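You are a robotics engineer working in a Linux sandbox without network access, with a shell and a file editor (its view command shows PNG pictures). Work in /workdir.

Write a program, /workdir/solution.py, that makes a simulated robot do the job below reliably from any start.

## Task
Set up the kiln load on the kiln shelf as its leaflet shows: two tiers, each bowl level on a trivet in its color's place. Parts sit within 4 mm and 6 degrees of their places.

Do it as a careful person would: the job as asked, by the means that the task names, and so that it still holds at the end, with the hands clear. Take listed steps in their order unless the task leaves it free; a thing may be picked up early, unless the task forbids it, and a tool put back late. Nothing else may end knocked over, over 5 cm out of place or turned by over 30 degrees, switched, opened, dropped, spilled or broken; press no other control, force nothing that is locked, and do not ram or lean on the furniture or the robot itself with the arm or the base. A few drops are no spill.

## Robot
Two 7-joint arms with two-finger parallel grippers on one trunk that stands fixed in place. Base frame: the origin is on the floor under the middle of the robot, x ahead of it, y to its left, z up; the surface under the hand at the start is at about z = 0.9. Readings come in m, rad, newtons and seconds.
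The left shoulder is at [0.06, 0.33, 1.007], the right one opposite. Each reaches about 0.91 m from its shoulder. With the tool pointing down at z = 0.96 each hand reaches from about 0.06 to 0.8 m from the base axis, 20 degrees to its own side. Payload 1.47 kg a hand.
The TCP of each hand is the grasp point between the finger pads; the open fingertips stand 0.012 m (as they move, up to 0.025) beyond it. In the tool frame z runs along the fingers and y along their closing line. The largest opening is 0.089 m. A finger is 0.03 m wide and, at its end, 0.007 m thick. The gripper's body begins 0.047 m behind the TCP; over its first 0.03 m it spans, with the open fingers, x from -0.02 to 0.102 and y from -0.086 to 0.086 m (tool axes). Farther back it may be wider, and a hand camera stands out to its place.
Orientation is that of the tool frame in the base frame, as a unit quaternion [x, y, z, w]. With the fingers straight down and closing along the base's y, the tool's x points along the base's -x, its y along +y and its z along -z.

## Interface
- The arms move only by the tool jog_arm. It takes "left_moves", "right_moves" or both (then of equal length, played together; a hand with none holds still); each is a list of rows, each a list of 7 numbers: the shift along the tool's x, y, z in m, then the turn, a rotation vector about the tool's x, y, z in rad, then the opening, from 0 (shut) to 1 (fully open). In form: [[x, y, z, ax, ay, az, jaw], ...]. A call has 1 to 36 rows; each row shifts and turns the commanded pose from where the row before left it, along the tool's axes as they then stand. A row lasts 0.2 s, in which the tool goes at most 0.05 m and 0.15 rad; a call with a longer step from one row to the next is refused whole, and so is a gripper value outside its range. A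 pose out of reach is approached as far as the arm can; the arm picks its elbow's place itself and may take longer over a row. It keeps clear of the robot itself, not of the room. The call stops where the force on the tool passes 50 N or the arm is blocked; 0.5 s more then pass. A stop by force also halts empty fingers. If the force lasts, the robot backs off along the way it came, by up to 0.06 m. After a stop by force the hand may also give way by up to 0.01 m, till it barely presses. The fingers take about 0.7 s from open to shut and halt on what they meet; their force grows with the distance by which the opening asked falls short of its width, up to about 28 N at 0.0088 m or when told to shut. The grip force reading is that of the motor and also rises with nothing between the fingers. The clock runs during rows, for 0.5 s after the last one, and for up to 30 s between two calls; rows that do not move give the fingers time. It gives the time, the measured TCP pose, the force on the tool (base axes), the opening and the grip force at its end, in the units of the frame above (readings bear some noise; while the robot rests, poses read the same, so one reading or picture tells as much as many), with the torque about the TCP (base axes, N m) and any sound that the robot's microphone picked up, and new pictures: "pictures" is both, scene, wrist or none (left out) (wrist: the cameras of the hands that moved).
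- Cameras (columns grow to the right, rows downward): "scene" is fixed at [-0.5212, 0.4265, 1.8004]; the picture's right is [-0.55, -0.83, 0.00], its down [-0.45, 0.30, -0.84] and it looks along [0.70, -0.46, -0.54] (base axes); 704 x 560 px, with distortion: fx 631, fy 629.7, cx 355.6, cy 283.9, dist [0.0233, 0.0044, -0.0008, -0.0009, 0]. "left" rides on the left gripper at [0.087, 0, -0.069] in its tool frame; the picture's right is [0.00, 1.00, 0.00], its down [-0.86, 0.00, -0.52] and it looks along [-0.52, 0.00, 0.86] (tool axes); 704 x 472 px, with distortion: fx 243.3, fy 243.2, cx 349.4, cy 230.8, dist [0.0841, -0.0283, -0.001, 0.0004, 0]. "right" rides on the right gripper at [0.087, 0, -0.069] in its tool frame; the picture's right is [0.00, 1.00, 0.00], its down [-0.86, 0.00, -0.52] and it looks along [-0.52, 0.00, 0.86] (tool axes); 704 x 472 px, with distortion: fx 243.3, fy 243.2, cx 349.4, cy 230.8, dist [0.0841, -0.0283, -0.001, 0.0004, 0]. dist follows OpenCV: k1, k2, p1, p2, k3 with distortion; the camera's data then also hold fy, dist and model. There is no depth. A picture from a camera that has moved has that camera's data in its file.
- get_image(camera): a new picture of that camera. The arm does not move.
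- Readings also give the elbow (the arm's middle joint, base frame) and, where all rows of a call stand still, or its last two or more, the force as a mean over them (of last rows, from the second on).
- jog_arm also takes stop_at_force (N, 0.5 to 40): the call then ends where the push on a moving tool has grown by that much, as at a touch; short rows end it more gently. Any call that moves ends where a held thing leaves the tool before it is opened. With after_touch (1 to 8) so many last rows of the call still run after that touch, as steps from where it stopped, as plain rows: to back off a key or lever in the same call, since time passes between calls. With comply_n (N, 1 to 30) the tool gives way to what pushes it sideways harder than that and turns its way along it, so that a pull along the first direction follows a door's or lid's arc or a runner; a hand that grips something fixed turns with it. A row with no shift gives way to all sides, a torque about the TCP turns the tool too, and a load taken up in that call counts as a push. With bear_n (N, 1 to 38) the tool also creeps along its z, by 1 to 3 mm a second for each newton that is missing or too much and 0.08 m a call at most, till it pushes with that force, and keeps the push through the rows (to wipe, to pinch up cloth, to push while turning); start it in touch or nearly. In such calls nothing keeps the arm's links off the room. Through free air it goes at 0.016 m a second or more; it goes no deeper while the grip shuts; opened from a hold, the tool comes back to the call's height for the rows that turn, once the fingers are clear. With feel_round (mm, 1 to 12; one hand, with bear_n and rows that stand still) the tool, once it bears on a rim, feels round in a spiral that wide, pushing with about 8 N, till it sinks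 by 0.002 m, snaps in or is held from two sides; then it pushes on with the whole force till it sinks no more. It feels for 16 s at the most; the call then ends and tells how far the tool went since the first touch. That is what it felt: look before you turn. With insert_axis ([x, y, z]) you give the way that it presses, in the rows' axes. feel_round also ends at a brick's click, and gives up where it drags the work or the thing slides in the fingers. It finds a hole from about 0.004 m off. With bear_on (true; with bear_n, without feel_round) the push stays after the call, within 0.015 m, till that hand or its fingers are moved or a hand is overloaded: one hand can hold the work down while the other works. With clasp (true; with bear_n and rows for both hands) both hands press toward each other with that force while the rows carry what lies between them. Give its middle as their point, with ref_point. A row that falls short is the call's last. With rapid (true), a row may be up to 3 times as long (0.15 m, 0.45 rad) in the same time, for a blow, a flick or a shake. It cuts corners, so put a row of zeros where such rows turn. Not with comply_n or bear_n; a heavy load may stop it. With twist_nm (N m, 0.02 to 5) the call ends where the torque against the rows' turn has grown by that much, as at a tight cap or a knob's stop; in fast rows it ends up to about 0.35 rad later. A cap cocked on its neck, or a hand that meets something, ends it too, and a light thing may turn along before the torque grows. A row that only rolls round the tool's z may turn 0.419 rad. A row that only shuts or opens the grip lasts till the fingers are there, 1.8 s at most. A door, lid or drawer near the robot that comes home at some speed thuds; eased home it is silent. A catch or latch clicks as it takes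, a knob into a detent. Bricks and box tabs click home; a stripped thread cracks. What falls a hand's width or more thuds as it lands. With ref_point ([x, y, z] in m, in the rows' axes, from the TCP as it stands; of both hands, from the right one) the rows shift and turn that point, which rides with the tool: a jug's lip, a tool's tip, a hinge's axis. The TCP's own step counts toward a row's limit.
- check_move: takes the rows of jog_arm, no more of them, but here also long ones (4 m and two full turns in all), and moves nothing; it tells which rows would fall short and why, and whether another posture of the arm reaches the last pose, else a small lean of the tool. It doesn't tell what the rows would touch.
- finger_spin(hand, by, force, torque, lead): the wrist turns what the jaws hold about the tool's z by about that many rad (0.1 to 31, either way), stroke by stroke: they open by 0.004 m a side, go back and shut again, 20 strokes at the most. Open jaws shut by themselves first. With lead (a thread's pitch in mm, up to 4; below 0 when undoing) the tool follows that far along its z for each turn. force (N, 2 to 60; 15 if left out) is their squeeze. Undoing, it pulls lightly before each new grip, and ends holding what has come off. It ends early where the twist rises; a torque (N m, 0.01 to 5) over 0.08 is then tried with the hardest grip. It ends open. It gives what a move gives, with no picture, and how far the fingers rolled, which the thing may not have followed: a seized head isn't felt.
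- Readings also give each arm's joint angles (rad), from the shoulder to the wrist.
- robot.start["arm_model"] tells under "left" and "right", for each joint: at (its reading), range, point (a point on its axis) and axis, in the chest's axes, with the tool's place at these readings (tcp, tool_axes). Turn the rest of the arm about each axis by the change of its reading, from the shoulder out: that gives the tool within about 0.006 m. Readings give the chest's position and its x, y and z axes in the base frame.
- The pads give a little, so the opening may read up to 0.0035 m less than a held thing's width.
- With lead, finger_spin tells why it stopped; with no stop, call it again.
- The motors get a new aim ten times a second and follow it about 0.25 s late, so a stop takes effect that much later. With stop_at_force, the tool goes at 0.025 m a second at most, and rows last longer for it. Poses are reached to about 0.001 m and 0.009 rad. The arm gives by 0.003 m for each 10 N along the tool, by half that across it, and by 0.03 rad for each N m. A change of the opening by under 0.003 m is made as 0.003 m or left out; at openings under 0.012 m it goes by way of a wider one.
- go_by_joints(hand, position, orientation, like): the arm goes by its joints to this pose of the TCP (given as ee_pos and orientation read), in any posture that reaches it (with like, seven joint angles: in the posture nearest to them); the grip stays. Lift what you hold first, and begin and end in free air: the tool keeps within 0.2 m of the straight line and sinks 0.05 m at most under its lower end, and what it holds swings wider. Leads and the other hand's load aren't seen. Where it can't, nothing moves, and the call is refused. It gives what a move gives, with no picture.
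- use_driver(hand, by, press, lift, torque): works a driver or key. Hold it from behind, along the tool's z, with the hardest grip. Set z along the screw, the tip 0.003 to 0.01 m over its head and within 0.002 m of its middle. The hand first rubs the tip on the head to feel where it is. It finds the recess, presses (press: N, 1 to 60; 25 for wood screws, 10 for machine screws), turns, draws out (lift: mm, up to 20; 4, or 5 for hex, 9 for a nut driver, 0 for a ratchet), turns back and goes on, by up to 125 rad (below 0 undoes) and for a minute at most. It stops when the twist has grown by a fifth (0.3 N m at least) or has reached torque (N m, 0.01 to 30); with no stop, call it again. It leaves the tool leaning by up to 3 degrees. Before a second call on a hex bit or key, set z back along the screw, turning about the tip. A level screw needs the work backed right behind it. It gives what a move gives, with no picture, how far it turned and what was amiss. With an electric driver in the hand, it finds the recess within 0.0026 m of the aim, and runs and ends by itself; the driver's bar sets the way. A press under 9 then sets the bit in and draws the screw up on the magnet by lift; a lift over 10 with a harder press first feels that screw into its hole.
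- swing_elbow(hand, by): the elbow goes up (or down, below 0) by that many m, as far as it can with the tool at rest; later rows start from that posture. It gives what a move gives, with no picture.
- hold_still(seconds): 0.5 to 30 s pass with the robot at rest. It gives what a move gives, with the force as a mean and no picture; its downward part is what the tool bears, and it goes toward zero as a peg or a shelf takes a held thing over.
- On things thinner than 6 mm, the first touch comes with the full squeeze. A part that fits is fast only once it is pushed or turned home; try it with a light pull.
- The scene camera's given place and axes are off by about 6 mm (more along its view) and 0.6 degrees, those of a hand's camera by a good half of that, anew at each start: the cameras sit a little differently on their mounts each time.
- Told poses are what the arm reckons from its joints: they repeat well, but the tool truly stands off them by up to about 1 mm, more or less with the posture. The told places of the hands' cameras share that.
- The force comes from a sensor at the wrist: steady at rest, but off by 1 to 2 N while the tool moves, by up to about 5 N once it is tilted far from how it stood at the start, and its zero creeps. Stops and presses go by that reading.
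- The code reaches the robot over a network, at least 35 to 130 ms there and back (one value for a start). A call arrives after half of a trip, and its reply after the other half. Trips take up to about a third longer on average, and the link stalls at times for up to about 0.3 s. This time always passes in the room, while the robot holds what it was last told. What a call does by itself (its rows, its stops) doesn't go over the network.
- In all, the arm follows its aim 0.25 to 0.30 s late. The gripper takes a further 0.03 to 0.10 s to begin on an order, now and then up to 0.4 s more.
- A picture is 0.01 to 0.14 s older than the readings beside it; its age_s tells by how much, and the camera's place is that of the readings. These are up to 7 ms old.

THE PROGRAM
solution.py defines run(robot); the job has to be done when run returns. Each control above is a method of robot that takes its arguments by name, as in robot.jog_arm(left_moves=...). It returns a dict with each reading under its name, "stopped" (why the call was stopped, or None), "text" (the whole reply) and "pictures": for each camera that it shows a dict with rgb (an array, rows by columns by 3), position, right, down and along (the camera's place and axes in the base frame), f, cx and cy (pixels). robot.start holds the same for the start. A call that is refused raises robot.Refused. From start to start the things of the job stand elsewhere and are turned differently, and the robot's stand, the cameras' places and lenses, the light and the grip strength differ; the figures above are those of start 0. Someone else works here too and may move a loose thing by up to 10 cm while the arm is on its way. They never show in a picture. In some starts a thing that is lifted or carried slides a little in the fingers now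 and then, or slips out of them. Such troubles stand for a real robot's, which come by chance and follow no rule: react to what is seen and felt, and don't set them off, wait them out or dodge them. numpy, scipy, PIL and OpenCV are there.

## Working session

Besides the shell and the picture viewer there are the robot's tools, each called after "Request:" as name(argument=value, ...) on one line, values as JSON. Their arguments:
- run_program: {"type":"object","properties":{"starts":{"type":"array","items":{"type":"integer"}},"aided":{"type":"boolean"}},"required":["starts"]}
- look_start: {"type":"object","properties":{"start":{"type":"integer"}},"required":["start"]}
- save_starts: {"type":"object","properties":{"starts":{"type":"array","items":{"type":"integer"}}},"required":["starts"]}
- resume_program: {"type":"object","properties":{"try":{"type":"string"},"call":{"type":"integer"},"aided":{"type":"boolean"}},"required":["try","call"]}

Start 0 reads:
t: 0.0
left_ee_pos: [0.3315, 0.2085, 1.197]
left_orientation: [0.0, 1.0, 0.0, 0.0]
left_wrist_force: [0.0, 0.0, 0.0]
left_ft_torque: [0.0, 0.0, 0.0]
left_opening: 0.0888
left_grip_force: 0.1
left_joint angles: [1.138, -0.578, -0.421, 1.827, -0.234, 1.845, -2.424]
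left_elbow: [0.0289, 0.4481, 1.2789]
right_ee_pos: [0.55, -0.3309, 1.0957]
right_orientation: [-0.001, 1.0, -0.002, 0.001]
right_wrist_force: [0.0, 0.0, 0.0]
right_ft_torque: [0.0, 0.0, 0.0]
right_opening: 0.0888
right_grip_force: 0.1
right_joint angles: [1.897, -0.663, -1.384, 1.578, -0.658, 1.681, -2.665]
right_elbow: [0.1641, -0.4771, 1.2441]
chest position: [0.0003, -0.0, 1.007]
chest axes: [[1.0, 0.0, 0.0], [0.0, 1.0, 0.0], [0.0, 0.0, 1.0]]
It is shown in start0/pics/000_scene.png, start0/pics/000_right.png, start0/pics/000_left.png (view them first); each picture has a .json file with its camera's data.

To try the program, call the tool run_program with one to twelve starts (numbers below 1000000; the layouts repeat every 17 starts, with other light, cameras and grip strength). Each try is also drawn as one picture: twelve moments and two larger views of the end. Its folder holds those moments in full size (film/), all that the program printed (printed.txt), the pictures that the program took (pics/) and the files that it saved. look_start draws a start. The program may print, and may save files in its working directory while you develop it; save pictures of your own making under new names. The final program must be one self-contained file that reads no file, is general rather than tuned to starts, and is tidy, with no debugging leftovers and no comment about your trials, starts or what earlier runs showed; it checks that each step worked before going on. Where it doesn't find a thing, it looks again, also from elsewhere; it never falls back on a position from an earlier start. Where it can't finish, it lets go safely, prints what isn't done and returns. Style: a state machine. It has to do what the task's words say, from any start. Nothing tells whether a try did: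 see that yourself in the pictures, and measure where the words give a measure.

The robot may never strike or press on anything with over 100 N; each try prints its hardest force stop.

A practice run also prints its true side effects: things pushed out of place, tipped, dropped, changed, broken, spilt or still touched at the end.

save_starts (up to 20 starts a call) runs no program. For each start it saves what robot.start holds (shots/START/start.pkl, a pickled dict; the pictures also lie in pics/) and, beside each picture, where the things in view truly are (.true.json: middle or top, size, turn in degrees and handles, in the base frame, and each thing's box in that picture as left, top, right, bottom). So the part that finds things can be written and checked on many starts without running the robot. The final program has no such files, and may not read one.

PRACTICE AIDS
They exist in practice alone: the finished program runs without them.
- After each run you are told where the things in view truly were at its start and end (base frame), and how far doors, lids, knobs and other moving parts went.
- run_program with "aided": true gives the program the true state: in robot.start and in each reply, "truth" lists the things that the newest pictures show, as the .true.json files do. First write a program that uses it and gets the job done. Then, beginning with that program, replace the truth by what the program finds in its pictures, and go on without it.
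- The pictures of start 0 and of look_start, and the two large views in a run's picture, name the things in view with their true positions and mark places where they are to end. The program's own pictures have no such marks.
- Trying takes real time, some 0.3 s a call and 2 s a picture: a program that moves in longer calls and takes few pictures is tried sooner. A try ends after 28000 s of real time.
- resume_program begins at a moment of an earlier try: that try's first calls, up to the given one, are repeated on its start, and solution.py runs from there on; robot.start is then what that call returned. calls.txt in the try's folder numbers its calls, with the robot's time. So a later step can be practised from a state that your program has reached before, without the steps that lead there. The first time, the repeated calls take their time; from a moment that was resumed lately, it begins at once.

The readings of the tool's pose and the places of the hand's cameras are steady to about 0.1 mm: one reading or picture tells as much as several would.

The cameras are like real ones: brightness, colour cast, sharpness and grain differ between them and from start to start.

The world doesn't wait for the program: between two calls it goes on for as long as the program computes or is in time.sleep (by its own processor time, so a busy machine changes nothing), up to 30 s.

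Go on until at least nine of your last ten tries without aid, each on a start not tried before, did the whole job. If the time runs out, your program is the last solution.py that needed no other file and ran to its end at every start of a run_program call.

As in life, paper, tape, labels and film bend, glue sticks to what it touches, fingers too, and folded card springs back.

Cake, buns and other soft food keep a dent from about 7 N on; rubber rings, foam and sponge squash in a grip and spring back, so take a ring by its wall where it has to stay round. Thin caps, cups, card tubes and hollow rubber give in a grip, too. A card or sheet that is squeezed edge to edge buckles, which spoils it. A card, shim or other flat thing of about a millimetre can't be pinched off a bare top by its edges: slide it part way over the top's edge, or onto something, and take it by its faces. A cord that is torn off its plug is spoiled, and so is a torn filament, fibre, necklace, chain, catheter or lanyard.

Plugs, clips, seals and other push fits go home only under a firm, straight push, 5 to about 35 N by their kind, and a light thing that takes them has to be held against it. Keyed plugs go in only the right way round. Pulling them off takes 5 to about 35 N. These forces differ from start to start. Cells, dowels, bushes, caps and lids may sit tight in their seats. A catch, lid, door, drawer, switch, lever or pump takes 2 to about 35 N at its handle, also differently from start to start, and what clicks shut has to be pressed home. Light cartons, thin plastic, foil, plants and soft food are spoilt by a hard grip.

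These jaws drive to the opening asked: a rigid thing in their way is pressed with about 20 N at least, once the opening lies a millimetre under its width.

```bash
cd /workdir; ls -laR . | head -50; cat start0/pics/*.json; nproc; python3 -V; pip list 2>/dev/null
```

```text
.:
total 16
drwxr-xr-x  4 agent agent 4096 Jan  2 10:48 .
drwxr-xr-x 22 root  root  4096 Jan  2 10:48 ..
drwxr-xr-x  2 agent agent 4096 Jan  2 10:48 pics
drwxr-xr-x  3 agent agent 4096 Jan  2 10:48 start0

./pics:
total 8
drwxr-xr-x 2 agent agent 4096 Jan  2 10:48 .
drwxr-xr-x 4 agent agent 4096 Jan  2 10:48 ..

./start0:
total 12
drwxr-xr-x 3 agent agent 4096 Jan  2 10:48 .
drwxr-xr-x 4 agent agent 4096 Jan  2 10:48 ..
drwxr-xr-x 2 agent agent 4096 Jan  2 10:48 pics

./start0/pics:
total 1516
drwxr-xr-x 2 agent agent   4096 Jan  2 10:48 .
drwxr-xr-x 3 agent agent   4096 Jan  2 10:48 ..
-rw-r--r-- 1 agent agent    274 Jan  1  1970 000_left.json
-rw-r--r-- 1 agent agent 511138 Jan  1  1970 000_left.png
-rw-r--r-- 1 agent agent    275 Jan  1  1970 000_right.json
-rw-r--r-- 1 agent agent 412986 Jan  1  1970 000_right.png
-rw-r--r-- 1 agent agent    279 Jan  1  1970 000_scene.json
-rw-r--r-- 1 agent agent 604762 Jan  1  1970 000_scene.png
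{"position": [0.2466, 0.2077, 1.266], "right": [-0.0012, 1.0, -0.0009], "down": [0.8555, 0.0016, 0.5179], "along": [0.5179, -0.0001, -0.8555], "f": 243.3, "cx": 349.4, "cy": 230.8, "fy": 243.2, "dist": [0.0841, -0.0283, -0.001, 0.0004, 0], "model": "radial", "age_s": 0.028}{"position": [0.4632, -0.3315, 1.1647], "right": [-0.0015, 1.0, -0.0053], "down": [0.8544, 0.004, 0.5195], "along": [0.5195, -0.0037, -0.8544], "f": 243.3, "cx": 349.4, "cy": 230.8, "fy": 243.2, "dist": [0.0841, -0.0283, -0.001, 0.0004, 0], "model": "radial", "age_s": 0.033}{"position": [-0.5212, 0.4265, 1.8004], "right": [-0.5527, -0.8334, 0.0], "down": [-0.4506, 0.2988, -0.8413], "along": [0.7011, -0.4649, -0.5406], "f": 631.0, "cx": 355.6, "cy": 283.9, "fy": 629.7, "dist": [0.0233, 0.0044, -0.0008, -0.0009, 0], "model": "radial", "age_s": 0.028}2
Python 3.13.15
```

View /workdir/start0/pics/000_scene.png

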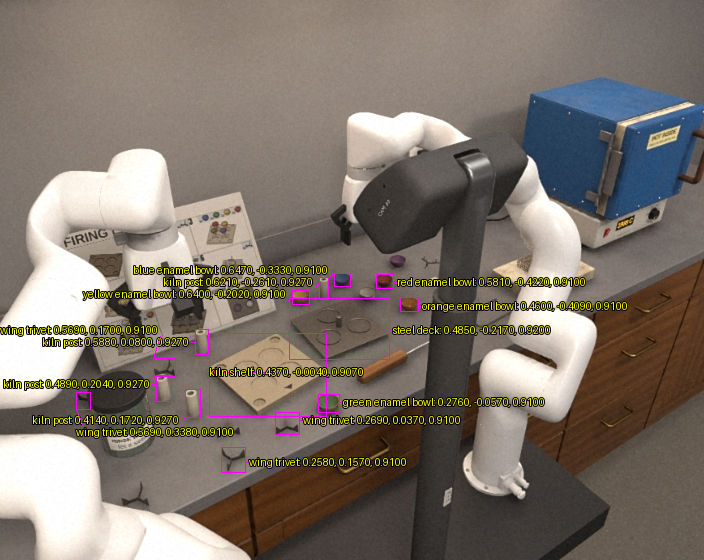

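View /workdir/start0/pics/000_left.png

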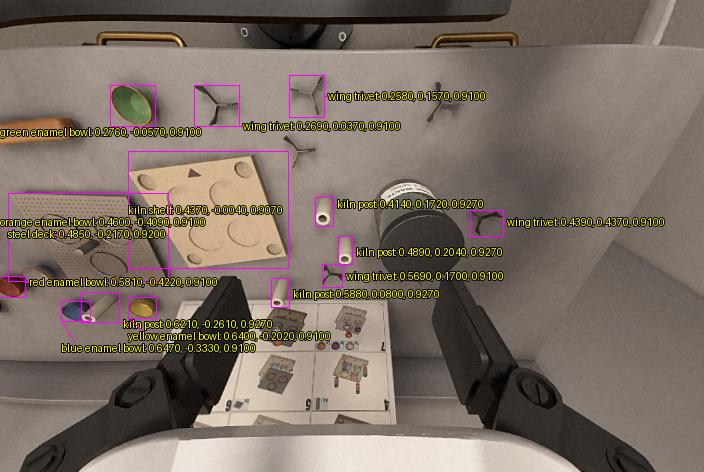

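View /workdir/start0/pics/000_right.png

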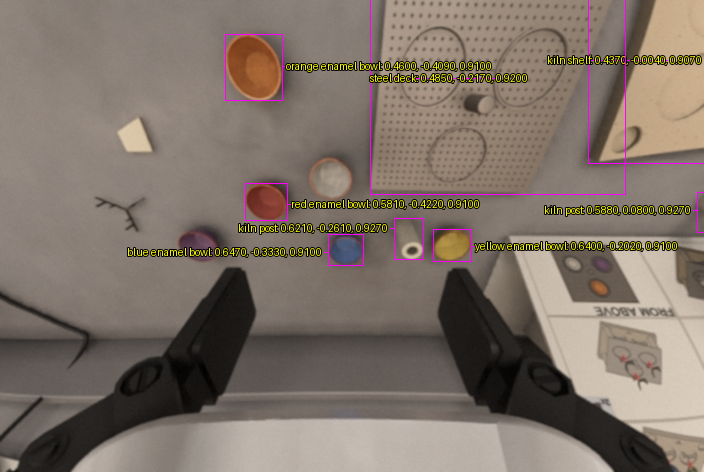

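Request:
save_starts(starts=[0,1,2,3,4,5,6,7,8,9,10,11,12,13,14,15,16])

```text
shots/0: start.pkl, pics/000_scene.true.json, pics/000_right.true.json, pics/000_left.true.json
shots/1: start.pkl, pics/000_scene.true.json, pics/000_right.true.json, pics/000_left.true.json
shots/2: start.pkl, pics/000_scene.true.json, pics/000_right.true.json, pics/000_left.true.json
shots/3: start.pkl, pics/000_scene.true.json, pics/000_right.true.json, pics/000_left.true.json
shots/4: start.pkl, pics/000_scene.true.json, pics/000_right.true.json, pics/000_left.true.json
shots/5: start.pkl, pics/000_scene.true.json, pics/000_right.true.json, pics/000_left.true.json
shots/6: start.pkl, pics/000_scene.true.json, pics/000_right.true.json, pics/000_left.true.json
shots/7: start.pkl, pics/000_scene.true.json, pics/000_right.true.json, pics/000_left.true.json
shots/8: start.pkl, pics/000_scene.true.json, pics/000_right.true.json, pics/000_left.true.json
shots/9: start.pkl, pics/000_scene.true.json, pics/000_right.true.json, pics/000_left.true.json
shots/10: start.pkl, pics/000_scene.true.json, pics/000_right.true.json, pics/000_left.true.json
shots/11: start.pkl, pics/000_scene.true.json, pics/000_right.true.json, pics/000_left.true.json
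shots/12: start.pkl, pics/000_scene.true.json, pics/000_right.true.json, pics/000_left.true.json
shots/13: start.pkl, pics/000_scene.true.json, pics/000_right.true.json, pics/000_left.true.json
shots/14: start.pkl, pics/000_scene.true.json, pics/000_right.true.json, pics/000_left.true.json
shots/15: start.pkl, pics/000_scene.true.json, pics/000_right.true.json, pics/000_left.true.json
shots/16: start.pkl, pics/000_scene.true.json, pics/000_right.true.json, pics/000_left.true.json
```

```bash
cd /workdir; ls shots/0 shots/0/pics; cat shots/0/pics/000_scene.true.json; echo; python3 -c "
import pickle
d=pickle.load(open('shots/0/start.pkl','rb'))
for k,v in d.items():
    if k=='pictures':
        for c,p in v.items(): print(c,{a:(b if a!='rgb' else b.shape) for a,b in p.items()})
    else: print(k,repr(v))
"
```

```text
shots/0:
pics
start.pkl

shots/0/pics:
000_left.json
000_left.png
000_left.true.json
000_right.json
000_right.png
000_right.true.json
000_scene.json
000_scene.png
000_scene.true.json
{"time_s": 0.0, "things": [{"name": "kiln shelf", "centre": [0.437, -0.004, 0.907], "size": [0.18, 0.18, 0.014], "yaw": -82.0, "tilt": 0, "foot_top_z": [0.9, 0.914], "box": [209, 333, 326, 416]}, {"name": "kiln post", "centre": [0.489, 0.204, 0.927], "size": [0.022, 0.022, 0.055], "yaw": -161.0, "tilt": 0, "foot_top_z": [0.9, 0.955], "box": [156, 375, 171, 401]}, {"name": "kiln post", "centre": [0.588, 0.08, 0.927], "size": [0.022, 0.022, 0.055], "yaw": 141.0, "tilt": 0, "foot_top_z": [0.9, 0.955], "box": [195, 329, 208, 354]}, {"name": "kiln post", "centre": [0.414, 0.172, 0.927], "size": [0.022, 0.022, 0.055], "yaw": -120.0, "tilt": 0, "foot_top_z": [0.9, 0.955], "box": [185, 389, 200, 417]}, {"name": "kiln post", "centre": [0.621, -0.261, 0.927], "size": [0.022, 0.022, 0.055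], "yaw": -113.0, "tilt": 0, "foot_top_z": [0.9, 0.955], "box": [319, 277, 328, 299]}, {"name": "steel deck", "centre": [0.485, -0.217, 0.92], "size": [0.172, 0.172, 0.04], "yaw": -92.0, "tilt": 0, "foot_top_z": [0.9, 0.94], "box": [289, 298, 389, 359]}, {"name": "wing trivet", "centre": [0.258, 0.157, 0.91], "size": [0.044, 0.038, 0.02], "yaw": 169.0, "tilt": 0, "foot_top_z": [0.9, 0.92], "box": [221, 447, 245, 472]}, {"name": "red enamel bowl", "centre": [0.581, -0.422, 0.91], "size": [0.044, 0.044, 0.02], "yaw": -158.0, "tilt": 0, "foot_top_z": [0.9, 0.92], "box": [376, 274, 393, 288]}, {"name": "wing trivet", "centre": [0.269, 0.037, 0.91], "size": [0.044, 0.038, 0.02], "yaw": 125.0, "tilt": 0, "foot_top_z": [0.9, 0.92], "box": [275, 412, 299, 434]}, {"name": "yellow enamel bowl", "centre": [0.64, -0.202, 0.91], "size": [0.044, 0.044, 0.02], "yaw": -71.0, "tilt": 0, "foot_top_z": [0.9, 0.92], "box": [292, 290, 309, 304]}, {"name": "wing trivet", "centre": [0.569, 0.17, 0.91], "size": [0.044, 0.038, 0.02], "yaw": -127.0, "tilt": 0, "foot_top_z": [0.9, 0.92], "box": [153, 358, 175, 376]}, {"name": "green enamel bowl", "centre": [0.276, -0.057, 0.91], "size": [0.044, 0.044, 0.02], "yaw": 48.0, "tilt": 0, "foot_top_z": [0.9, 0.92], "box": [318, 394, 339, 412]}, {"name": "wing trivet", "centre": [0.569, 0.338, 0.91], "size": [0.044, 0.038, 0.02], "yaw": -45.0, "tilt": 0, "foot_top_z": [0.9, 0.92], "box": [76, 392, 90, 409]}, {"name": "blue enamel bowl", "centre": [0.647, -0.333, 0.91], "size": [0.044, 0.044, 0.02], "yaw": -98.0, "tilt": 0, "foot_top_z": [0.9, 0.92], "box": [334, 273, 350, 286]}, {"name": "wing trivet", "centre": [0.439, 0.437, 0.91], "size": [0.044, 0.038, 0.02], "yaw": 26.0, "tilt": 0, "foot_top_z": [0.9, 0.92]}, {"name": "orange enamel bowl", "centre":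 [0.46, -0.409, 0.91], "size": [0.044, 0.044, 0.02], "yaw": 145.0, "tilt": 0, "foot_top_z": [0.9, 0.92], "box": [400, 297, 418, 311]}]}
stopped None
text 't: 0.0\nleft_ee_pos: [0.3315, 0.2085, 1.197]\nleft_orientation: [0.0, 1.0, 0.0, 0.0]\nleft_wrist_force: [0.0, 0.0, 0.0]\nleft_ft_torque: [0.0, 0.0, 0.0]\nleft_opening: 0.0888\nleft_grip_force: 0.1\nleft_joint angles: [1.138, -0.578, -0.421, 1.827, -0.234, 1.845, -2.424]\nleft_elbow: [0.0289, 0.4481, 1.2789]\nright_ee_pos: [0.55, -0.3309, 1.0957]\nright_orientation: [-0.001, 1.0, -0.002, 0.001]\nright_wrist_force: [0.0, 0.0, 0.0]\nright_ft_torque: [0.0, 0.0, 0.0]\nright_opening: 0.0888\nright_grip_force: 0.1\nright_joint angles: [1.897, -0.663, -1.384, 1.578, -0.658, 1.681, -2.665]\nright_elbow: [0.1641, -0.4771, 1.2441]\nchest position: [0.0003, -0.0, 1.007]\nchest axes: [[1.0, 0.0, 0.0], [0.0, 1.0, 0.0], [0.0, 0.0, 1.0]]'
t 0.0
left_ee_pos [0.3315, 0.2085, 1.197]
left_orientation [0.0, 1.0, 0.0, 0.0]
left_wrist_force [0.0, 0.0, 0.0]
left_ft_torque [0.0, 0.0, 0.0]
left_opening 0.0888
left_grip_force 0.1
left_joint angles [1.138, -0.578, -0.421, 1.827, -0.234, 1.845, -2.424]
left_elbow [0.0289, 0.4481, 1.2789]
right_ee_pos [0.55, -0.3309, 1.0957]
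right_orientation [-0.001, 1.0, -0.002, 0.001]
right_wrist_force [0.0, 0.0, 0.0]
right_ft_torque [0.0, 0.0, 0.0]
right_opening 0.0888
right_grip_force 0.1
right_joint angles [1.897, -0.663, -1.384, 1.578, -0.658, 1.681, -2.665]
right_elbow [0.1641, -0.4771, 1.2441]
chest position [0.0003, -0.0, 1.007]
chest axes [[1.0, 0.0, 0.0], [0.0, 1.0, 0.0], [0.0, 0.0, 1.0]]
scene {'position': array([-0.5212,  0.4265,  1.8004]), 'right': array([-0.5527, -0.8334,  0.    ]), 'down': array([-0.4506,  0.2988, -0.8413]), 'along': array([ 0.7011, -0.4649, -0.5406]), 'f': 631.0, 'cx': 355.6, 'cy': 283.9, 'fy': 629.7, 'dist': array([ 0.0233,  0.0044, -0.0008, -0.0009,  0.    ]), 'model': 'radial', 'age_s': 0.028, 'rgb': (560, 704, 3)}
right {'position': array([ 0.4632, -0.3315,  1.1647]), 'right': array([-0.0015,  1.    , -0.0053]), 'down': array([0.8544, 0.004 , 0.5195]), 'along': array([ 0.5195, -0.0037, -0.8544]), 'f': 243.3, 'cx': 349.4, 'cy': 230.8, 'fy': 243.2, 'dist': array([ 0.0841, -0.0283, -0.001 ,  0.0004,  0.    ]), 'model': 'radial', 'age_s': 0.033, 'rgb': (472, 704, 3)}
left {'position': array([0.2466, 0.2077, 1.266 ]), 'right': array([-1.2e-03,  1.0e+00, -9.0e-04]), 'down': array([0.8555, 0.0016, 0.5179]), 'along': array([ 5.179e-01, -1.000e-04, -8.555e-01]), 'f': 243.3, 'cx': 349.4, 'cy': 230.8, 'fy': 243.2, 'dist': array([ 0.0841, -0.0283, -0.001 ,  0.0004,  0.    ]), 'model': 'radial', 'age_s': 0.028, 'rgb': (472, 704, 3)}
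arm_model {'left': {'at': [1.13848, -0.57788, -0.41993, 1.82666, -0.23353, 1.84534, -2.42496], 'range': [[-3.05433, 3.05433], [-2.02458, 2.05949], [-3.05433, 3.05433], [-0.05236, 3.15905], [-3.05433, 3.05433], [-1.65806, 3.10669], [-3.05433, 3.05433]], 'point': [[0.06, 0.33, 0.0], [0.06, 0.33, 0.0], [-0.0071, 0.4753, 0.2454], [0.0292, 0.4478, 0.2716], [0.2743, 0.2582, 0.4369], [0.2743, 0.2582, 0.4369], [0.3316, 0.2084, 0.3398]], 'axis': [[0.0, 0.0, -1.0], [0.908, 0.4191, 0.0], [0.2289, -0.4959, -0.8376], [0.686, 0.6927, -0.2227], [-0.7261, 0.6321, -0.2706], [0.6566, 0.7543, 0.0001], [0.0003, -0.0004, 1.0]], 'slides': [False, False, False, False, False, False, False], 'tcp': [0.3315, 0.2084, 0.19], 'tool_axes': [[-1.0, -0.0005, 0.0003], [-0.0005, 1.0, 0.0004], [-0.0003, 0.0004, -1.0]]}, 'right': {'at': [1.89682, -0.66235, -1.38352, 1.57813, -0.65764, 1.68005, -2.66442], 'range': [[-3.05433, 3.05433], [-2.02458, 2.05949], [-3.05433, 3.05433], [-0.05236, 3.15905], [-3.05433, 3.05433], [-1.65806, 3.10669], [-3.05433, 3.05433]], 'point': [[0.06, -0.33, 0.0], [0.06, -0.33, 0.0], [0.1177, -0.5007, 0.231], [0.1641, -0.4769, 0.237], [0.4821, -0.365, 0.3354], [0.4821, -0.365, 0.3354], [0.5497, -0.3304, 0.2384]], 'axis': [[0.0, 0.0, 1.0], [-0.9473, -0.3202, 0.0], [0.197, -0.5826, 0.7885], [-0.4244, 0.6743, 0.6043], [0.8823, 0.4579, 0.1087], [-0.4602, 0.8878, -0.0042], [0.0016, -0.0039, -1.0]], 'slides': [False, False, False, False, False, False, False], 'tcp': [0.5499, -0.3309, 0.0886], 'tool_axes': [[-1.0, -0.0011, -0.0016], [-0.0011, 1.0, -0.0039], [0.0016, -0.0039, -1.0]]}}
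```

```bash
cd /workdir; python3 -c "
import pickle,json,cv2,numpy as np
for s in range(17):
    d=pickle.load(open(f'shots/{s}/start.pkl','rb'))
    th={}
    for c in ['scene','left','right']:
        for t in json.load(open(f'shots/{s}/pics/000_{c}.true.json'))['things']:
            th[(t['name'],tuple(t['centre']))]=t
    print('==',s,d['left_ee_pos'],d['right_ee_pos'],d['pictures']['scene']['position'],d['chest position'], d['pictures']['left']['f'])
    for k,t in sorted(th.items()):
        print('   ',t['name'],t['centre'],t['size'],t['yaw'],t['tilt'],t['foot_top_z'][0], {a:b for a,b in t.items() if a not in('name','centre','size','yaw','tilt','foot_top_z','box')} or '')
" | head -150
python3 -c "
import pickle,cv2
d=pickle.load(open('shots/0/start.pkl','rb'))
im=d['pictures']['scene']['rgb'][170:480,40:460]
cv2.imwrite('v.png',cv2.resize(im[...,::-1],None,fx=3.5,fy=3.5,interpolation=cv2.INTER_CUBIC))
"
```

```text
== 0 [0.3315, 0.2085, 1.197] [0.55, -0.3309, 1.0957] [-0.5212  0.4265  1.8004] [0.0003, -0.0, 1.007] 243.3
    blue enamel bowl [0.647, -0.333, 0.91] [0.044, 0.044, 0.02] -98.0 0 0.9 
    green enamel bowl [0.276, -0.057, 0.91] [0.044, 0.044, 0.02] 48.0 0 0.9 
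    kiln post [0.414, 0.172, 0.927] [0.022, 0.022, 0.055] -120.0 0 0.9 
    kiln post [0.489, 0.204, 0.927] [0.022, 0.022, 0.055] -161.0 0 0.9 
    kiln post [0.588, 0.08, 0.927] [0.022, 0.022, 0.055] 141.0 0 0.9 
    kiln post [0.621, -0.261, 0.927] [0.022, 0.022, 0.055] -113.0 0 0.9 
    kiln shelf [0.437, -0.004, 0.907] [0.18, 0.18, 0.014] -82.0 0 0.9 
    orange enamel bowl [0.46, -0.409, 0.91] [0.044, 0.044, 0.02] 145.0 0 0.9 
    red enamel bowl [0.581, -0.422, 0.91] [0.044, 0.044, 0.02] -158.0 0 0.9 
    steel deck [0.485, -0.217, 0.92] [0.172, 0.172, 0.04] -92.0 0 0.9 
    wing trivet [0.258, 0.157, 0.91] [0.044, 0.038, 0.02] 169.0 0 0.9 
    wing trivet [0.269, 0.037, 0.91] [0.044, 0.038, 0.02] 125.0 0 0.9 
    wing trivet [0.439, 0.437, 0.91] [0.044, 0.038, 0.02] 26.0 0 0.9 
    wing trivet [0.569, 0.17, 0.91] [0.044, 0.038, 0.02] -127.0 0 0.9 
    wing trivet [0.569, 0.338, 0.91] [0.044, 0.038, 0.02] -45.0 0 0.9 
    yellow enamel bowl [0.64, -0.202, 0.91] [0.044, 0.044, 0.02] -71.0 0 0.9 
== 1 [0.4016, 0.2302, 1.2107] [0.3835, -0.0804, 1.1892] [0.243  0.3864 2.1202] [0.0, 0.0002, 1.007] 243.3
    blue enamel bowl [0.778, -0.33, 0.91] [0.044, 0.044, 0.02] -58.0 0 0.9 
    green enamel bowl [0.645, -0.49, 0.91] [0.044, 0.044, 0.02] 94.0 0 0.9 
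    kiln post [0.406, -0.089, 0.927] [0.022, 0.022, 0.055] 162.0 0 0.9 
    kiln post [0.423, 0.055, 0.927] [0.022, 0.022, 0.055] -105.0 0 0.9 
    kiln post [0.569, 0.062, 0.927] [0.022, 0.022, 0.055] -112.0 0 0.9 
    kiln post [0.679, -0.195, 0.927] [0.022, 0.022, 0.055] -174.0 0 0.9 
    kiln shelf [0.543, -0.105, 0.907] [0.18, 0.18, 0.014] -93.0 0 0.9 
    orange enamel bowl [0.798, -0.487, 0.91] [0.044, 0.044, 0.02] -17.0 0 0.9 
    red enamel bowl [0.656, -0.571, 0.91] [0.044, 0.044, 0.02] 109.0 0 0.9 
    steel deck [0.638, -0.325, 0.92] [0.172, 0.172, 0.04] -92.0 0 0.9 
    wing trivet [0.421, 0.165, 0.91] [0.044, 0.038, 0.02] 140.0 0 0.9 
    wing trivet [0.489, 0.033, 0.91] [0.044, 0.038, 0.02] -122.0 0 0.9 
    wing trivet [0.625, 0.084, 0.91] [0.044, 0.038, 0.02] -164.0 0 0.9 
    wing trivet [0.682, -0.003, 0.91] [0.044, 0.038, 0.02] -110.0 0 0.9 
    wing trivet [0.723, 0.185, 0.91] [0.044, 0.038, 0.02] 32.0 0 0.9 
    yellow enamel bowl [0.713, -0.089, 0.91] [0.044, 0.044, 0.02] 125.0 0 0.9 
== 2 [0.3198, 0.021, 1.2157] [0.3446, -0.3086, 1.162] [-0.2489 -1.7065  2.3048] [0.0, 0.0, 1.007] 243.3
    blue enamel bowl [0.685, -0.621, 0.91] [0.044, 0.044, 0.02] -64.0 0 0.9 
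    green enamel bowl [0.521, -0.528, 0.91] [0.044, 0.044, 0.02] 167.0 0 0.9 
    kiln post [0.379, -0.315, 0.927] [0.022, 0.022, 0.055] 125.0 0 0.9 
    kiln post [0.391, -0.035, 0.927] [0.022, 0.022, 0.055] 3.0 0 0.9 
    kiln post [0.432, 0.048, 0.927] [0.022, 0.022, 0.055] 140.0 0 0.9 
    kiln post [0.66, -0.074, 0.927] [0.022, 0.022, 0.055] -69.0 0 0.9 
    kiln shelf [0.514, -0.19, 0.907] [0.18, 0.18, 0.014] -96.0 0 0.9 
    orange enamel bowl [0.714, -0.488, 0.91] [0.044, 0.044, 0.02] -65.0 0 0.9 
    red enamel bowl [0.575, -0.636, 0.91] [0.044, 0.044, 0.02] -101.0 0 0.9 
    steel deck [0.58, -0.393, 0.92] [0.172, 0.172, 0.04] -89.0 0 0.9 
    wing trivet [0.372, -0.184, 0.91] [0.044, 0.038, 0.02] -19.0 0 0.9 
    wing trivet [0.38, 0.225, 0.91] [0.044, 0.038, 0.02] -77.0 0 0.9 
    wing trivet [0.452, -0.008, 0.91] [0.044, 0.038, 0.02] 100.0 0 0.9 
    wing trivet [0.54, -0.029, 0.91] [0.044, 0.038, 0.02] -58.0 0 0.9 
    wing trivet [0.659, -0.143, 0.91] [0.044, 0.038, 0.02] -69.0 0 0.9 
    yellow enamel bowl [0.745, -0.402, 0.91] [0.044, 0.044, 0.02] -78.0 0 0.9 
== 3 [0.3764, 0.1105, 1.1689] [0.3415, -0.1915, 1.243] [-0.4987 -1.9276  1.9305] [0.0002, 0.0001, 1.0069] 243.3
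    blue enamel bowl [0.6, -0.689, 0.91] [0.044, 0.044, 0.02] 137.0 0 0.9 
    green enamel bowl [0.434, -0.745, 0.91] [0.044, 0.044, 0.02] -45.0 0 0.9 
    kiln post [0.338, 0.018, 0.927] [0.022, 0.022, 0.055] 56.0 0 0.9 
    kiln post [0.438, -0.061, 0.927] [0.022, 0.022, 0.055] 88.0 0 0.9 
    kiln post [0.556, -0.051, 0.927] [0.022, 0.022, 0.055] 135.0 0 0.9 
    kiln post [0.565, -0.16, 0.927] [0.022, 0.022, 0.055] -28.0 0 0.9 
    kiln shelf [0.415, -0.195, 0.907] [0.18, 0.18, 0.014] -90.0 0 0.9 
    orange enamel bowl [0.416, -0.538, 0.91] [0.044, 0.044, 0.02] 14.0 0 0.9 
    red enamel bowl [0.645, -0.534, 0.91] [0.044, 0.044, 0.02] -93.0 0 0.9 
    steel deck [0.511, -0.405, 0.92] [0.172, 0.172, 0.04] -92.0 0 0.9 
    wing trivet [0.256, -0.141, 0.91] [0.044, 0.038, 0.02] -176.0 0 0.9 
    wing trivet [0.269, -0.26, 0.91] [0.044, 0.038, 0.02] 117.0 0 0.9 
    wing trivet [0.269, -0.046, 0.91] [0.044, 0.038, 0.02] -103.0 0 0.9 
    wing trivet [0.275, 0.034, 0.91] [0.044, 0.038, 0.02] -149.0 0 0.9 
    wing trivet [0.304, 0.127, 0.91] [0.044, 0.038, 0.02] -20.0 0 0.9 
    yellow enamel bowl [0.566, -0.567, 0.91] [0.044, 0.044, 0.02] 90.0 0 0.9 
== 4 [0.369, 0.131, 1.1601] [0.3478, -0.181, 1.1771] [0.1729 0.7759 1.3511] [0.0003, -0.0, 1.007] 243.3
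    blue enamel bowl [0.442, -0.64, 0.91] [0.044, 0.044, 0.02] -156.0 0 0.9 
    green enamel bowl [0.611, -0.515, 0.91] [0.044, 0.044, 0.02] -108.0 0 0.9 
    kiln post [0.358, -0.215, 0.927] [0.022, 0.022, 0.055] 107.0 0 0.9 
    kiln post [0.448, 0.036, 0.927] [0.022, 0.022, 0.055] 140.0 0 0.9 
    kiln post [0.536, -0.076, 0.927] [0.022, 0.022, 0.055] -100.0 0 0.9 
    kiln post [0.643, -0.395, 0.927] [0.022, 0.022, 0.055] 35.0 0 0.9 
    kiln shelf [0.415, -0.095, 0.907] [0.18, 0.18, 0.014] -90.0 0 0.9 
    orange enamel bowl [0.616, -0.617, 0.91] [0.044, 0.044, 0.02] 129.0 0 0.9 
    red enamel bowl [0.513, -0.562, 0.91] [0.044, 0.044, 0.02] 5.0 0 0.9 
    steel deck [0.5, -0.298, 0.92] [0.172, 0.172, 0.04] -85.0 0 0.9 
    wing trivet [0.267, -0.026, 0.91] [0.044, 0.038, 0.02] -93.0 0 0.9 
    wing trivet [0.305, 0.053, 0.91] [0.044, 0.038, 0.02] 120.0 0 0.9 
    wing trivet [0.323, 0.162, 0.91] [0.044, 0.038, 0.02] -12.0 0 0.9 
    wing trivet [0.427, 0.099, 0.91] [0.044, 0.038, 0.02] -78.0 0 0.9 
    wing trivet [0.546, 0.05, 0.91] [0.044, 0.038, 0.02] -53.0 0 0.9 
    yellow enamel bowl [0.555, -0.137, 0.91] [0.044, 0.044, 0.02] -47.0 0 0.9 
== 5 [0.3646, 0.1428, 1.2406] [0.3743, -0.1141, 1.1661] [-0.324  -1.7873  1.9804] [-0.0, 0.0001, 1.0069] 243.3
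    blue enamel bowl [0.665, -0.432, 0.91] [0.044, 0.044, 0.02] -177.0 0 0.9 
    green enamel bowl [0.584, -0.396, 0.91] [0.044, 0.044, 0.02] -161.0 0 0.9 
    kiln post [0.386, -0.161, 0.927] [0.022, 0.022, 0.055] 105.0 0 0.9 
    kiln post [0.467, 0.079, 0.927] [0.022, 0.022, 0.055] -52.0 0 0.9 
    kiln post [0.514, -0.442, 0.927] [0.022, 0.022, 0.055] 88.0 0 0.9 
    kiln post [0.56, 0.078, 0.927] [0.022, 0.022, 0.055] 171.0 0 0.9 
    kiln shelf [0.51, -0.062, 0.907] [0.18, 0.18, 0.014] -90.0 0 0.9 
    orange enamel bowl [0.748, -0.308, 0.91] [0.044, 0.044, 0.02] -127.0 0 0.9 
    red enamel bowl [0.734, -0.522, 0.91] [0.044, 0.044, 0.02] 25.0 0 0.9 
    steel deck [0.6, -0.26, 0.92] [0.172, 0.172, 0.04] -90.0 0 0.9 
    wing trivet [0.367, -0.092, 0.91] [0.044, 0.038, 0.02] 131.0 0 0.9 
    wing trivet [0.383, 0.121, 0.91] [0.044, 0.038, 0.02] -52.0 0 0.9 
    wing trivet [0.618, 0.072, 0.91] [0.044, 0.038, 0.02] -5.0 0 0.9 
    wing trivet [0.625, 0.173, 0.91] [0.044, 0.038, 0.02] -148.0 0 0.9 
    wing trivet [0.629, 0.244, 0.91] [0.044, 0.038, 0.02] -104.0 0 0.9 
    yellow enamel bowl [0.739, -0.194, 0.91] [0.044, 0.044, 0.02] 60.0 0 0.9 
== 6 [0.3715, 0.1247, 1.2308] [0.355, -0.1658, 1.1769] [-0.4225 -1.9982  1.7   ] [0.0001, 0.0, 1.0069] 243.3
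    blue enamel bowl [0.612, -0.615, 0.91] [0.044, 0.044, 0.02] 57.0 0 0.9 
    green enamel bowl [0.428, -0.554, 0.91] [0.044, 0.044, 0.02] 97.0 0 0.9 
    kiln post [0.421, -0.012, 0.927] [0.022, 0.022, 0.055] -10.0 0 0.9 
    kiln post [0.546, -0.042, 0.927] [0.022, 0.022, 0.055] -7.0 0 0.9 
    kiln post [0.557, -0.166, 0.927] [0.022, 0.022, 0.055] 94.0 0 0.9 
    kiln post [0.58, -0.095, 0.927] [0.022, 0.022, 0.055] -178.0 0 0.9 
    kiln shelf [0.346, -0.164, 0.907] [0.18, 0.18, 0.014] 2.0 0 0.9 
    orange enamel bowl [0.472, -0.451, 0.91] [0.044, 0.044, 0.02] -114.0 0 0.9 
    red enamel bowl [0.648, -0.534, 0.91] [0.044, 0.044, 0.02] -19.0 0 0.9 
    steel deck [0.64, -0.371, 0.92] [0.172, 0.172, 0.04] -2.0 0 0.9 
    wing trivet [0.259, -0.029, 0.91] [0.044, 0.038, 0.02] -101.0 0 0.9 
    wing trivet [0.293, 0.235, 0.91] [0.044, 0.038, 0.02] 29.0 0 0.9 
    wing trivet [0.353, 0.014, 0.91] [0.044, 0.038, 0.02] 42.0 0 0.9 
    wing trivet [0.479, -0.001, 0.91] [0.044, 0.038, 0.02] 158.0 0 0.9 
    wing trivet [0.516, 0.128, 0.91] [0.044, 0.038, 0.02] -58.0 0 0.9 
    yellow enamel bowl [0.485, -0.307, 0.91] [0.044, 0.044, 0.02] -161.0 0 0.9 
== 7 [0.3675, 0.1355, 1.1956] [0.3515, -0.1718, 1.2308] [-0.2554 -1.9378  2.0072] [0.0, -0.0, 1.0071] 243.3
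    blue enamel bowl [0.634, -0.66, 0.91] [0.044, 0.044, 0.02] 175.0 0 0.9 
    green enamel bowl [0.732, -0.518, 0.91] [0.044, 0.044, 0.02] 27.0 0 0.9 
    kiln post [0.498, -0.026, 0.927] [0.022, 0.022, 0.055] 28.0 0 0.9 
    kiln post [0.636, 0.047, 0.927] [0.022, 0.022, 0.055] 14.0 0 0.9 
    kiln post [0.646, -0.05, 0.927] [0.022, 0.022, 0.055] -128.0 0 0.9 
    kiln post [0.66, -0.224, 0.927] [0.022, 0.022, 0.055] 133.0 0 0.9 
    kiln shelf [0.515, -0.195, 0.907] [0.18, 0.18, 0.014] -90.0 0 0.9 
    orange enamel bowl [0.528, -0.642, 0.91] [0.044, 0.044, 0.02] 155.0 0 0.9 
    red enamel bowl [0.54, -0.567, 0.91] [0.044, 0.044, 0.02] -38.0 0 0.9 
    steel deck [0.597, -0.393, 0.92] [0.172, 0.172, 0.04] -90.0 0 0.9 
    wing trivet [0.374, -0.222, 0.91] [0.044, 0.038, 0.02] -174.0 0 0.9 
    wing trivet [0.412, 0.035, 0.91] [0.044, 0.038, 0.02] -77.0 0 0.9 
    wing trivet [0.435, -0.05, 0.91] [0.044, 0.038, 0.02] -107.0 0 0.9 
    wing trivet [0.465, 0.198, 0.91] [0.044, 0.038, 0.02] 23.0 0 0.9 
    wing trivet [0.586, -0.014, 0.91] [0.044, 0.038, 0.02] 10.0 0 0.9 
    yellow enamel bowl [0.739, -0.348, 0.91] [0.044, 0.044, 0.02] -85.0 0 0.9 
== 8 [0.4036, 0.2264, 1.15] [0.3271, -0.3299, 1.1497] [-0.0191  0.0041  1.5009] [-0.0001, -0.0003, 1.0069] 243.3
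    blue enamel bowl [0.523, -0.368, 0.91] [0.044, 0.044, 0.02] -32.0 0 0.9 
    green enamel bowl [0.421, -0.363, 0.91] [0.044, 0.044, 0.02] -81.0 0 0.9 
    kiln post [0.287, -0.098, 0.927] [0.022, 0.022, 0.055] -122.0 0 0.9 
    kiln post [0.436, 0.178, 0.927] [0.022, 0.022, 0.055] -172.0 0 0.9 
    kiln post [0.581, 0.05, 0.927] [0.022, 0.022, 0.055] -62.0 0 0.9 
    kiln post [0.593, -0.055, 0.927] [0.022, 0.022, 0.055] -122.0 0 0.9 
    kiln shelf [0.415, 0.005, 0.907] [0.18, 0.18, 0.014] -90.0 0 0.9 
    orange enamel bowl [0.622, -0.52, 0.91] [0.044, 0.044, 0.02] 107.0 0 0.9 
    red enamel bowl [0.524, -0.467, 0.91] [0.044, 0.044, 0.02] 160.0 0 0.9 
    steel deck [0.5, -0.21, 0.92] [0.172, 0.172, 0.04] -90.0 0 0.9 
    wing trivet [0.266, 0.02, 0.91] [0.044, 0.038, 0.02] 77.0 0 0.9 
    wing trivet [0.311, 0.434, 0.91] [0.044, 0.038, 0.02] -84.0 0 0.9 
    wing trivet [0.377, 0.182, 0.91] [0.044, 0.038, 0.02] 89.0 0 0.9 Exception ignored on flushing sys.stdout:
BrokenPipeError: [Errno 32] Broken pipe
```

View /workdir/v.png

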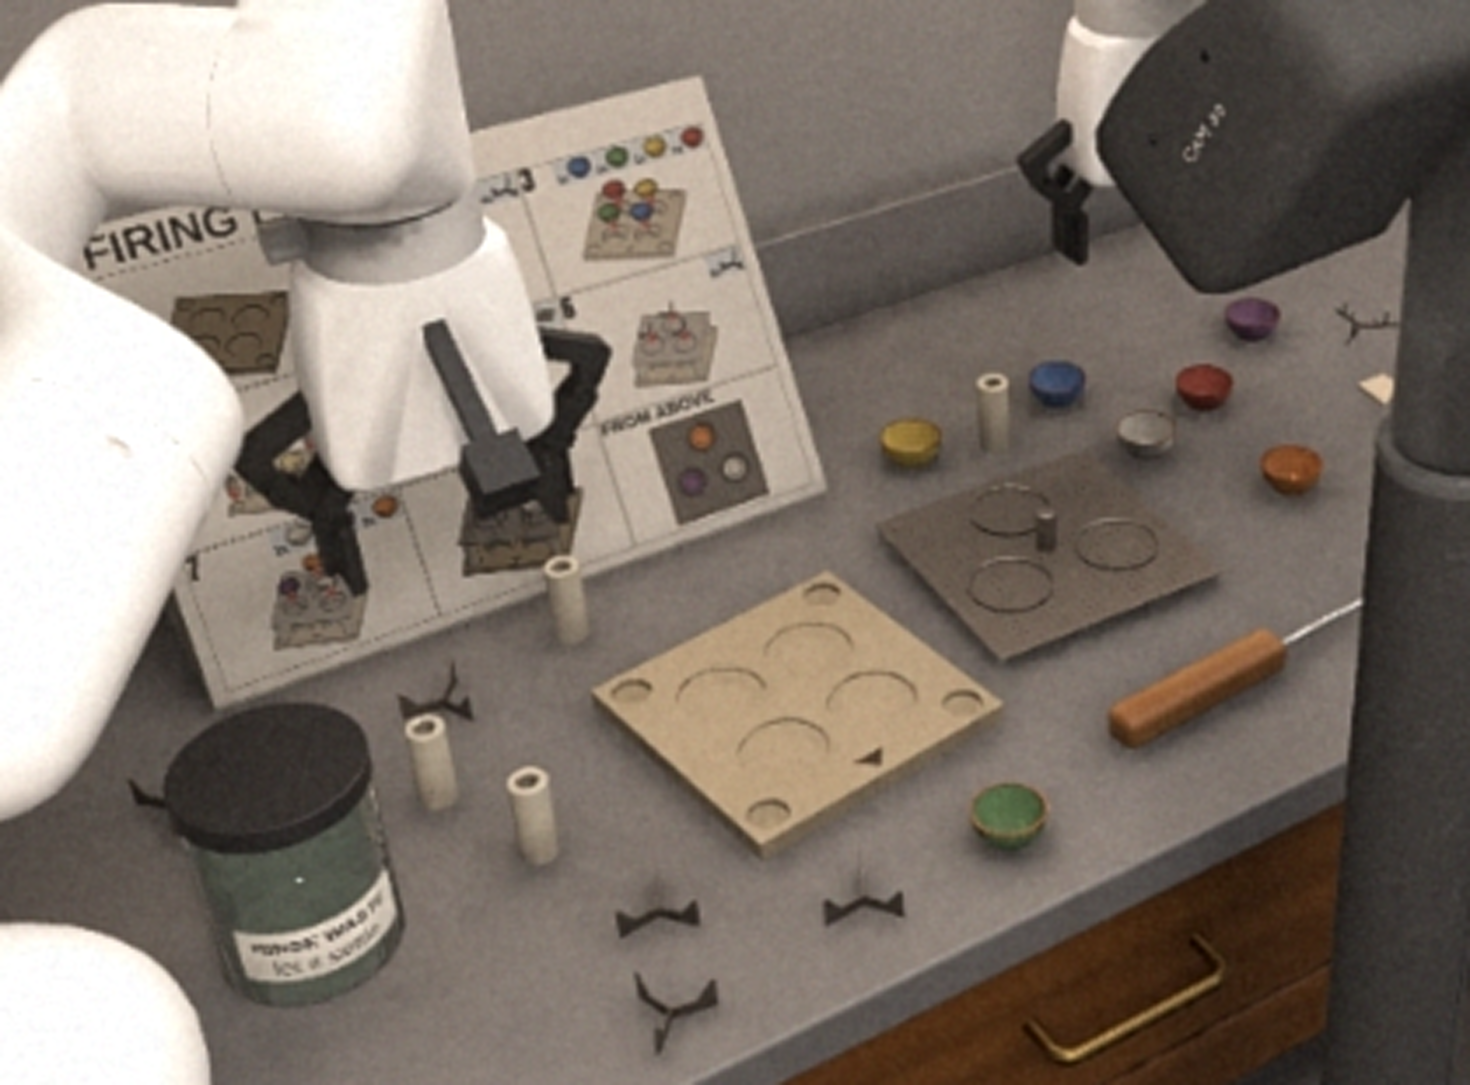

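```bash
cd /workdir; python3 -c "
import pickle,cv2,numpy as np
ims=[]
for s in range(17):
    d=pickle.load(open(f'shots/{s}/start.pkl','rb'))
    im=d['pictures']['scene']['rgb'][...,::-1].copy()
    cv2.putText(im,str(s),(10,30),0,1,(0,255,255),2)
    ims.append(im)
    print(s,im.shape,d['pictures']['scene']['f'],d['pictures']['left']['f'],d['pictures']['left']['rgb'].shape,d['pictures']['scene']['position'])
ims.append(ims[0]*0)
for k in range(3):
    a=ims[k*6:k*6+6]
    cv2.imwrite(f'v{k}.png',np.vstack([np.hstack(a[:3]),np.hstack(a[3:])]))
"
```

```text
0 (560, 704, 3) 631.0 243.3 (472, 704, 3) [-0.5212  0.4265  1.8004]
1 (560, 704, 3) 369.2 243.3 (472, 704, 3) [0.243  0.3864 2.1202]
2 (560, 704, 3) 615.0 243.3 (472, 704, 3) [-0.2489 -1.7065  2.3048]
3 (560, 704, 3) 568.8 243.3 (472, 704, 3) [-0.4987 -1.9276  1.9305]
4 (560, 704, 3) 602.6 243.3 (472, 704, 3) [0.1729 0.7759 1.3511]
5 (560, 704, 3) 676.5 243.3 (472, 704, 3) [-0.324  -1.7873  1.9804]
6 (560, 704, 3) 673.4 243.3 (472, 704, 3) [-0.4225 -1.9982  1.7   ]
7 (560, 704, 3) 653.5 243.3 (472, 704, 3) [-0.2554 -1.9378  2.0072]
8 (560, 704, 3) 357.1 243.3 (472, 704, 3) [-0.0191  0.0041  1.5009]
9 (560, 704, 3) 721.5 243.3 (472, 704, 3) [-0.7419 -2.0452  2.2521]
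10 (560, 704, 3) 406.0 243.3 (472, 704, 3) [0.1104 0.3257 2.122 ]
11 (560, 704, 3) 677.9 243.3 (472, 704, 3) [-0.2824 -1.9781  1.968 ]
12 (560, 704, 3) 398.1 243.3 (472, 704, 3) [0.058  0.1382 2.2188]
13 (560, 704, 3) 723.5 243.3 (472, 704, 3) [-0.773  -1.9558  2.1119]
14 (560, 704, 3) 656.5 243.3 (472, 704, 3) [-0.2575 -2.1705  1.3571]
15 (560, 704, 3) 484.4 243.3 (472, 704, 3) [-0.5965 -1.4687  1.363 ]
16 (560, 704, 3) 514.4 243.3 (472, 704, 3) [0.1359 0.7641 2.2836]
```

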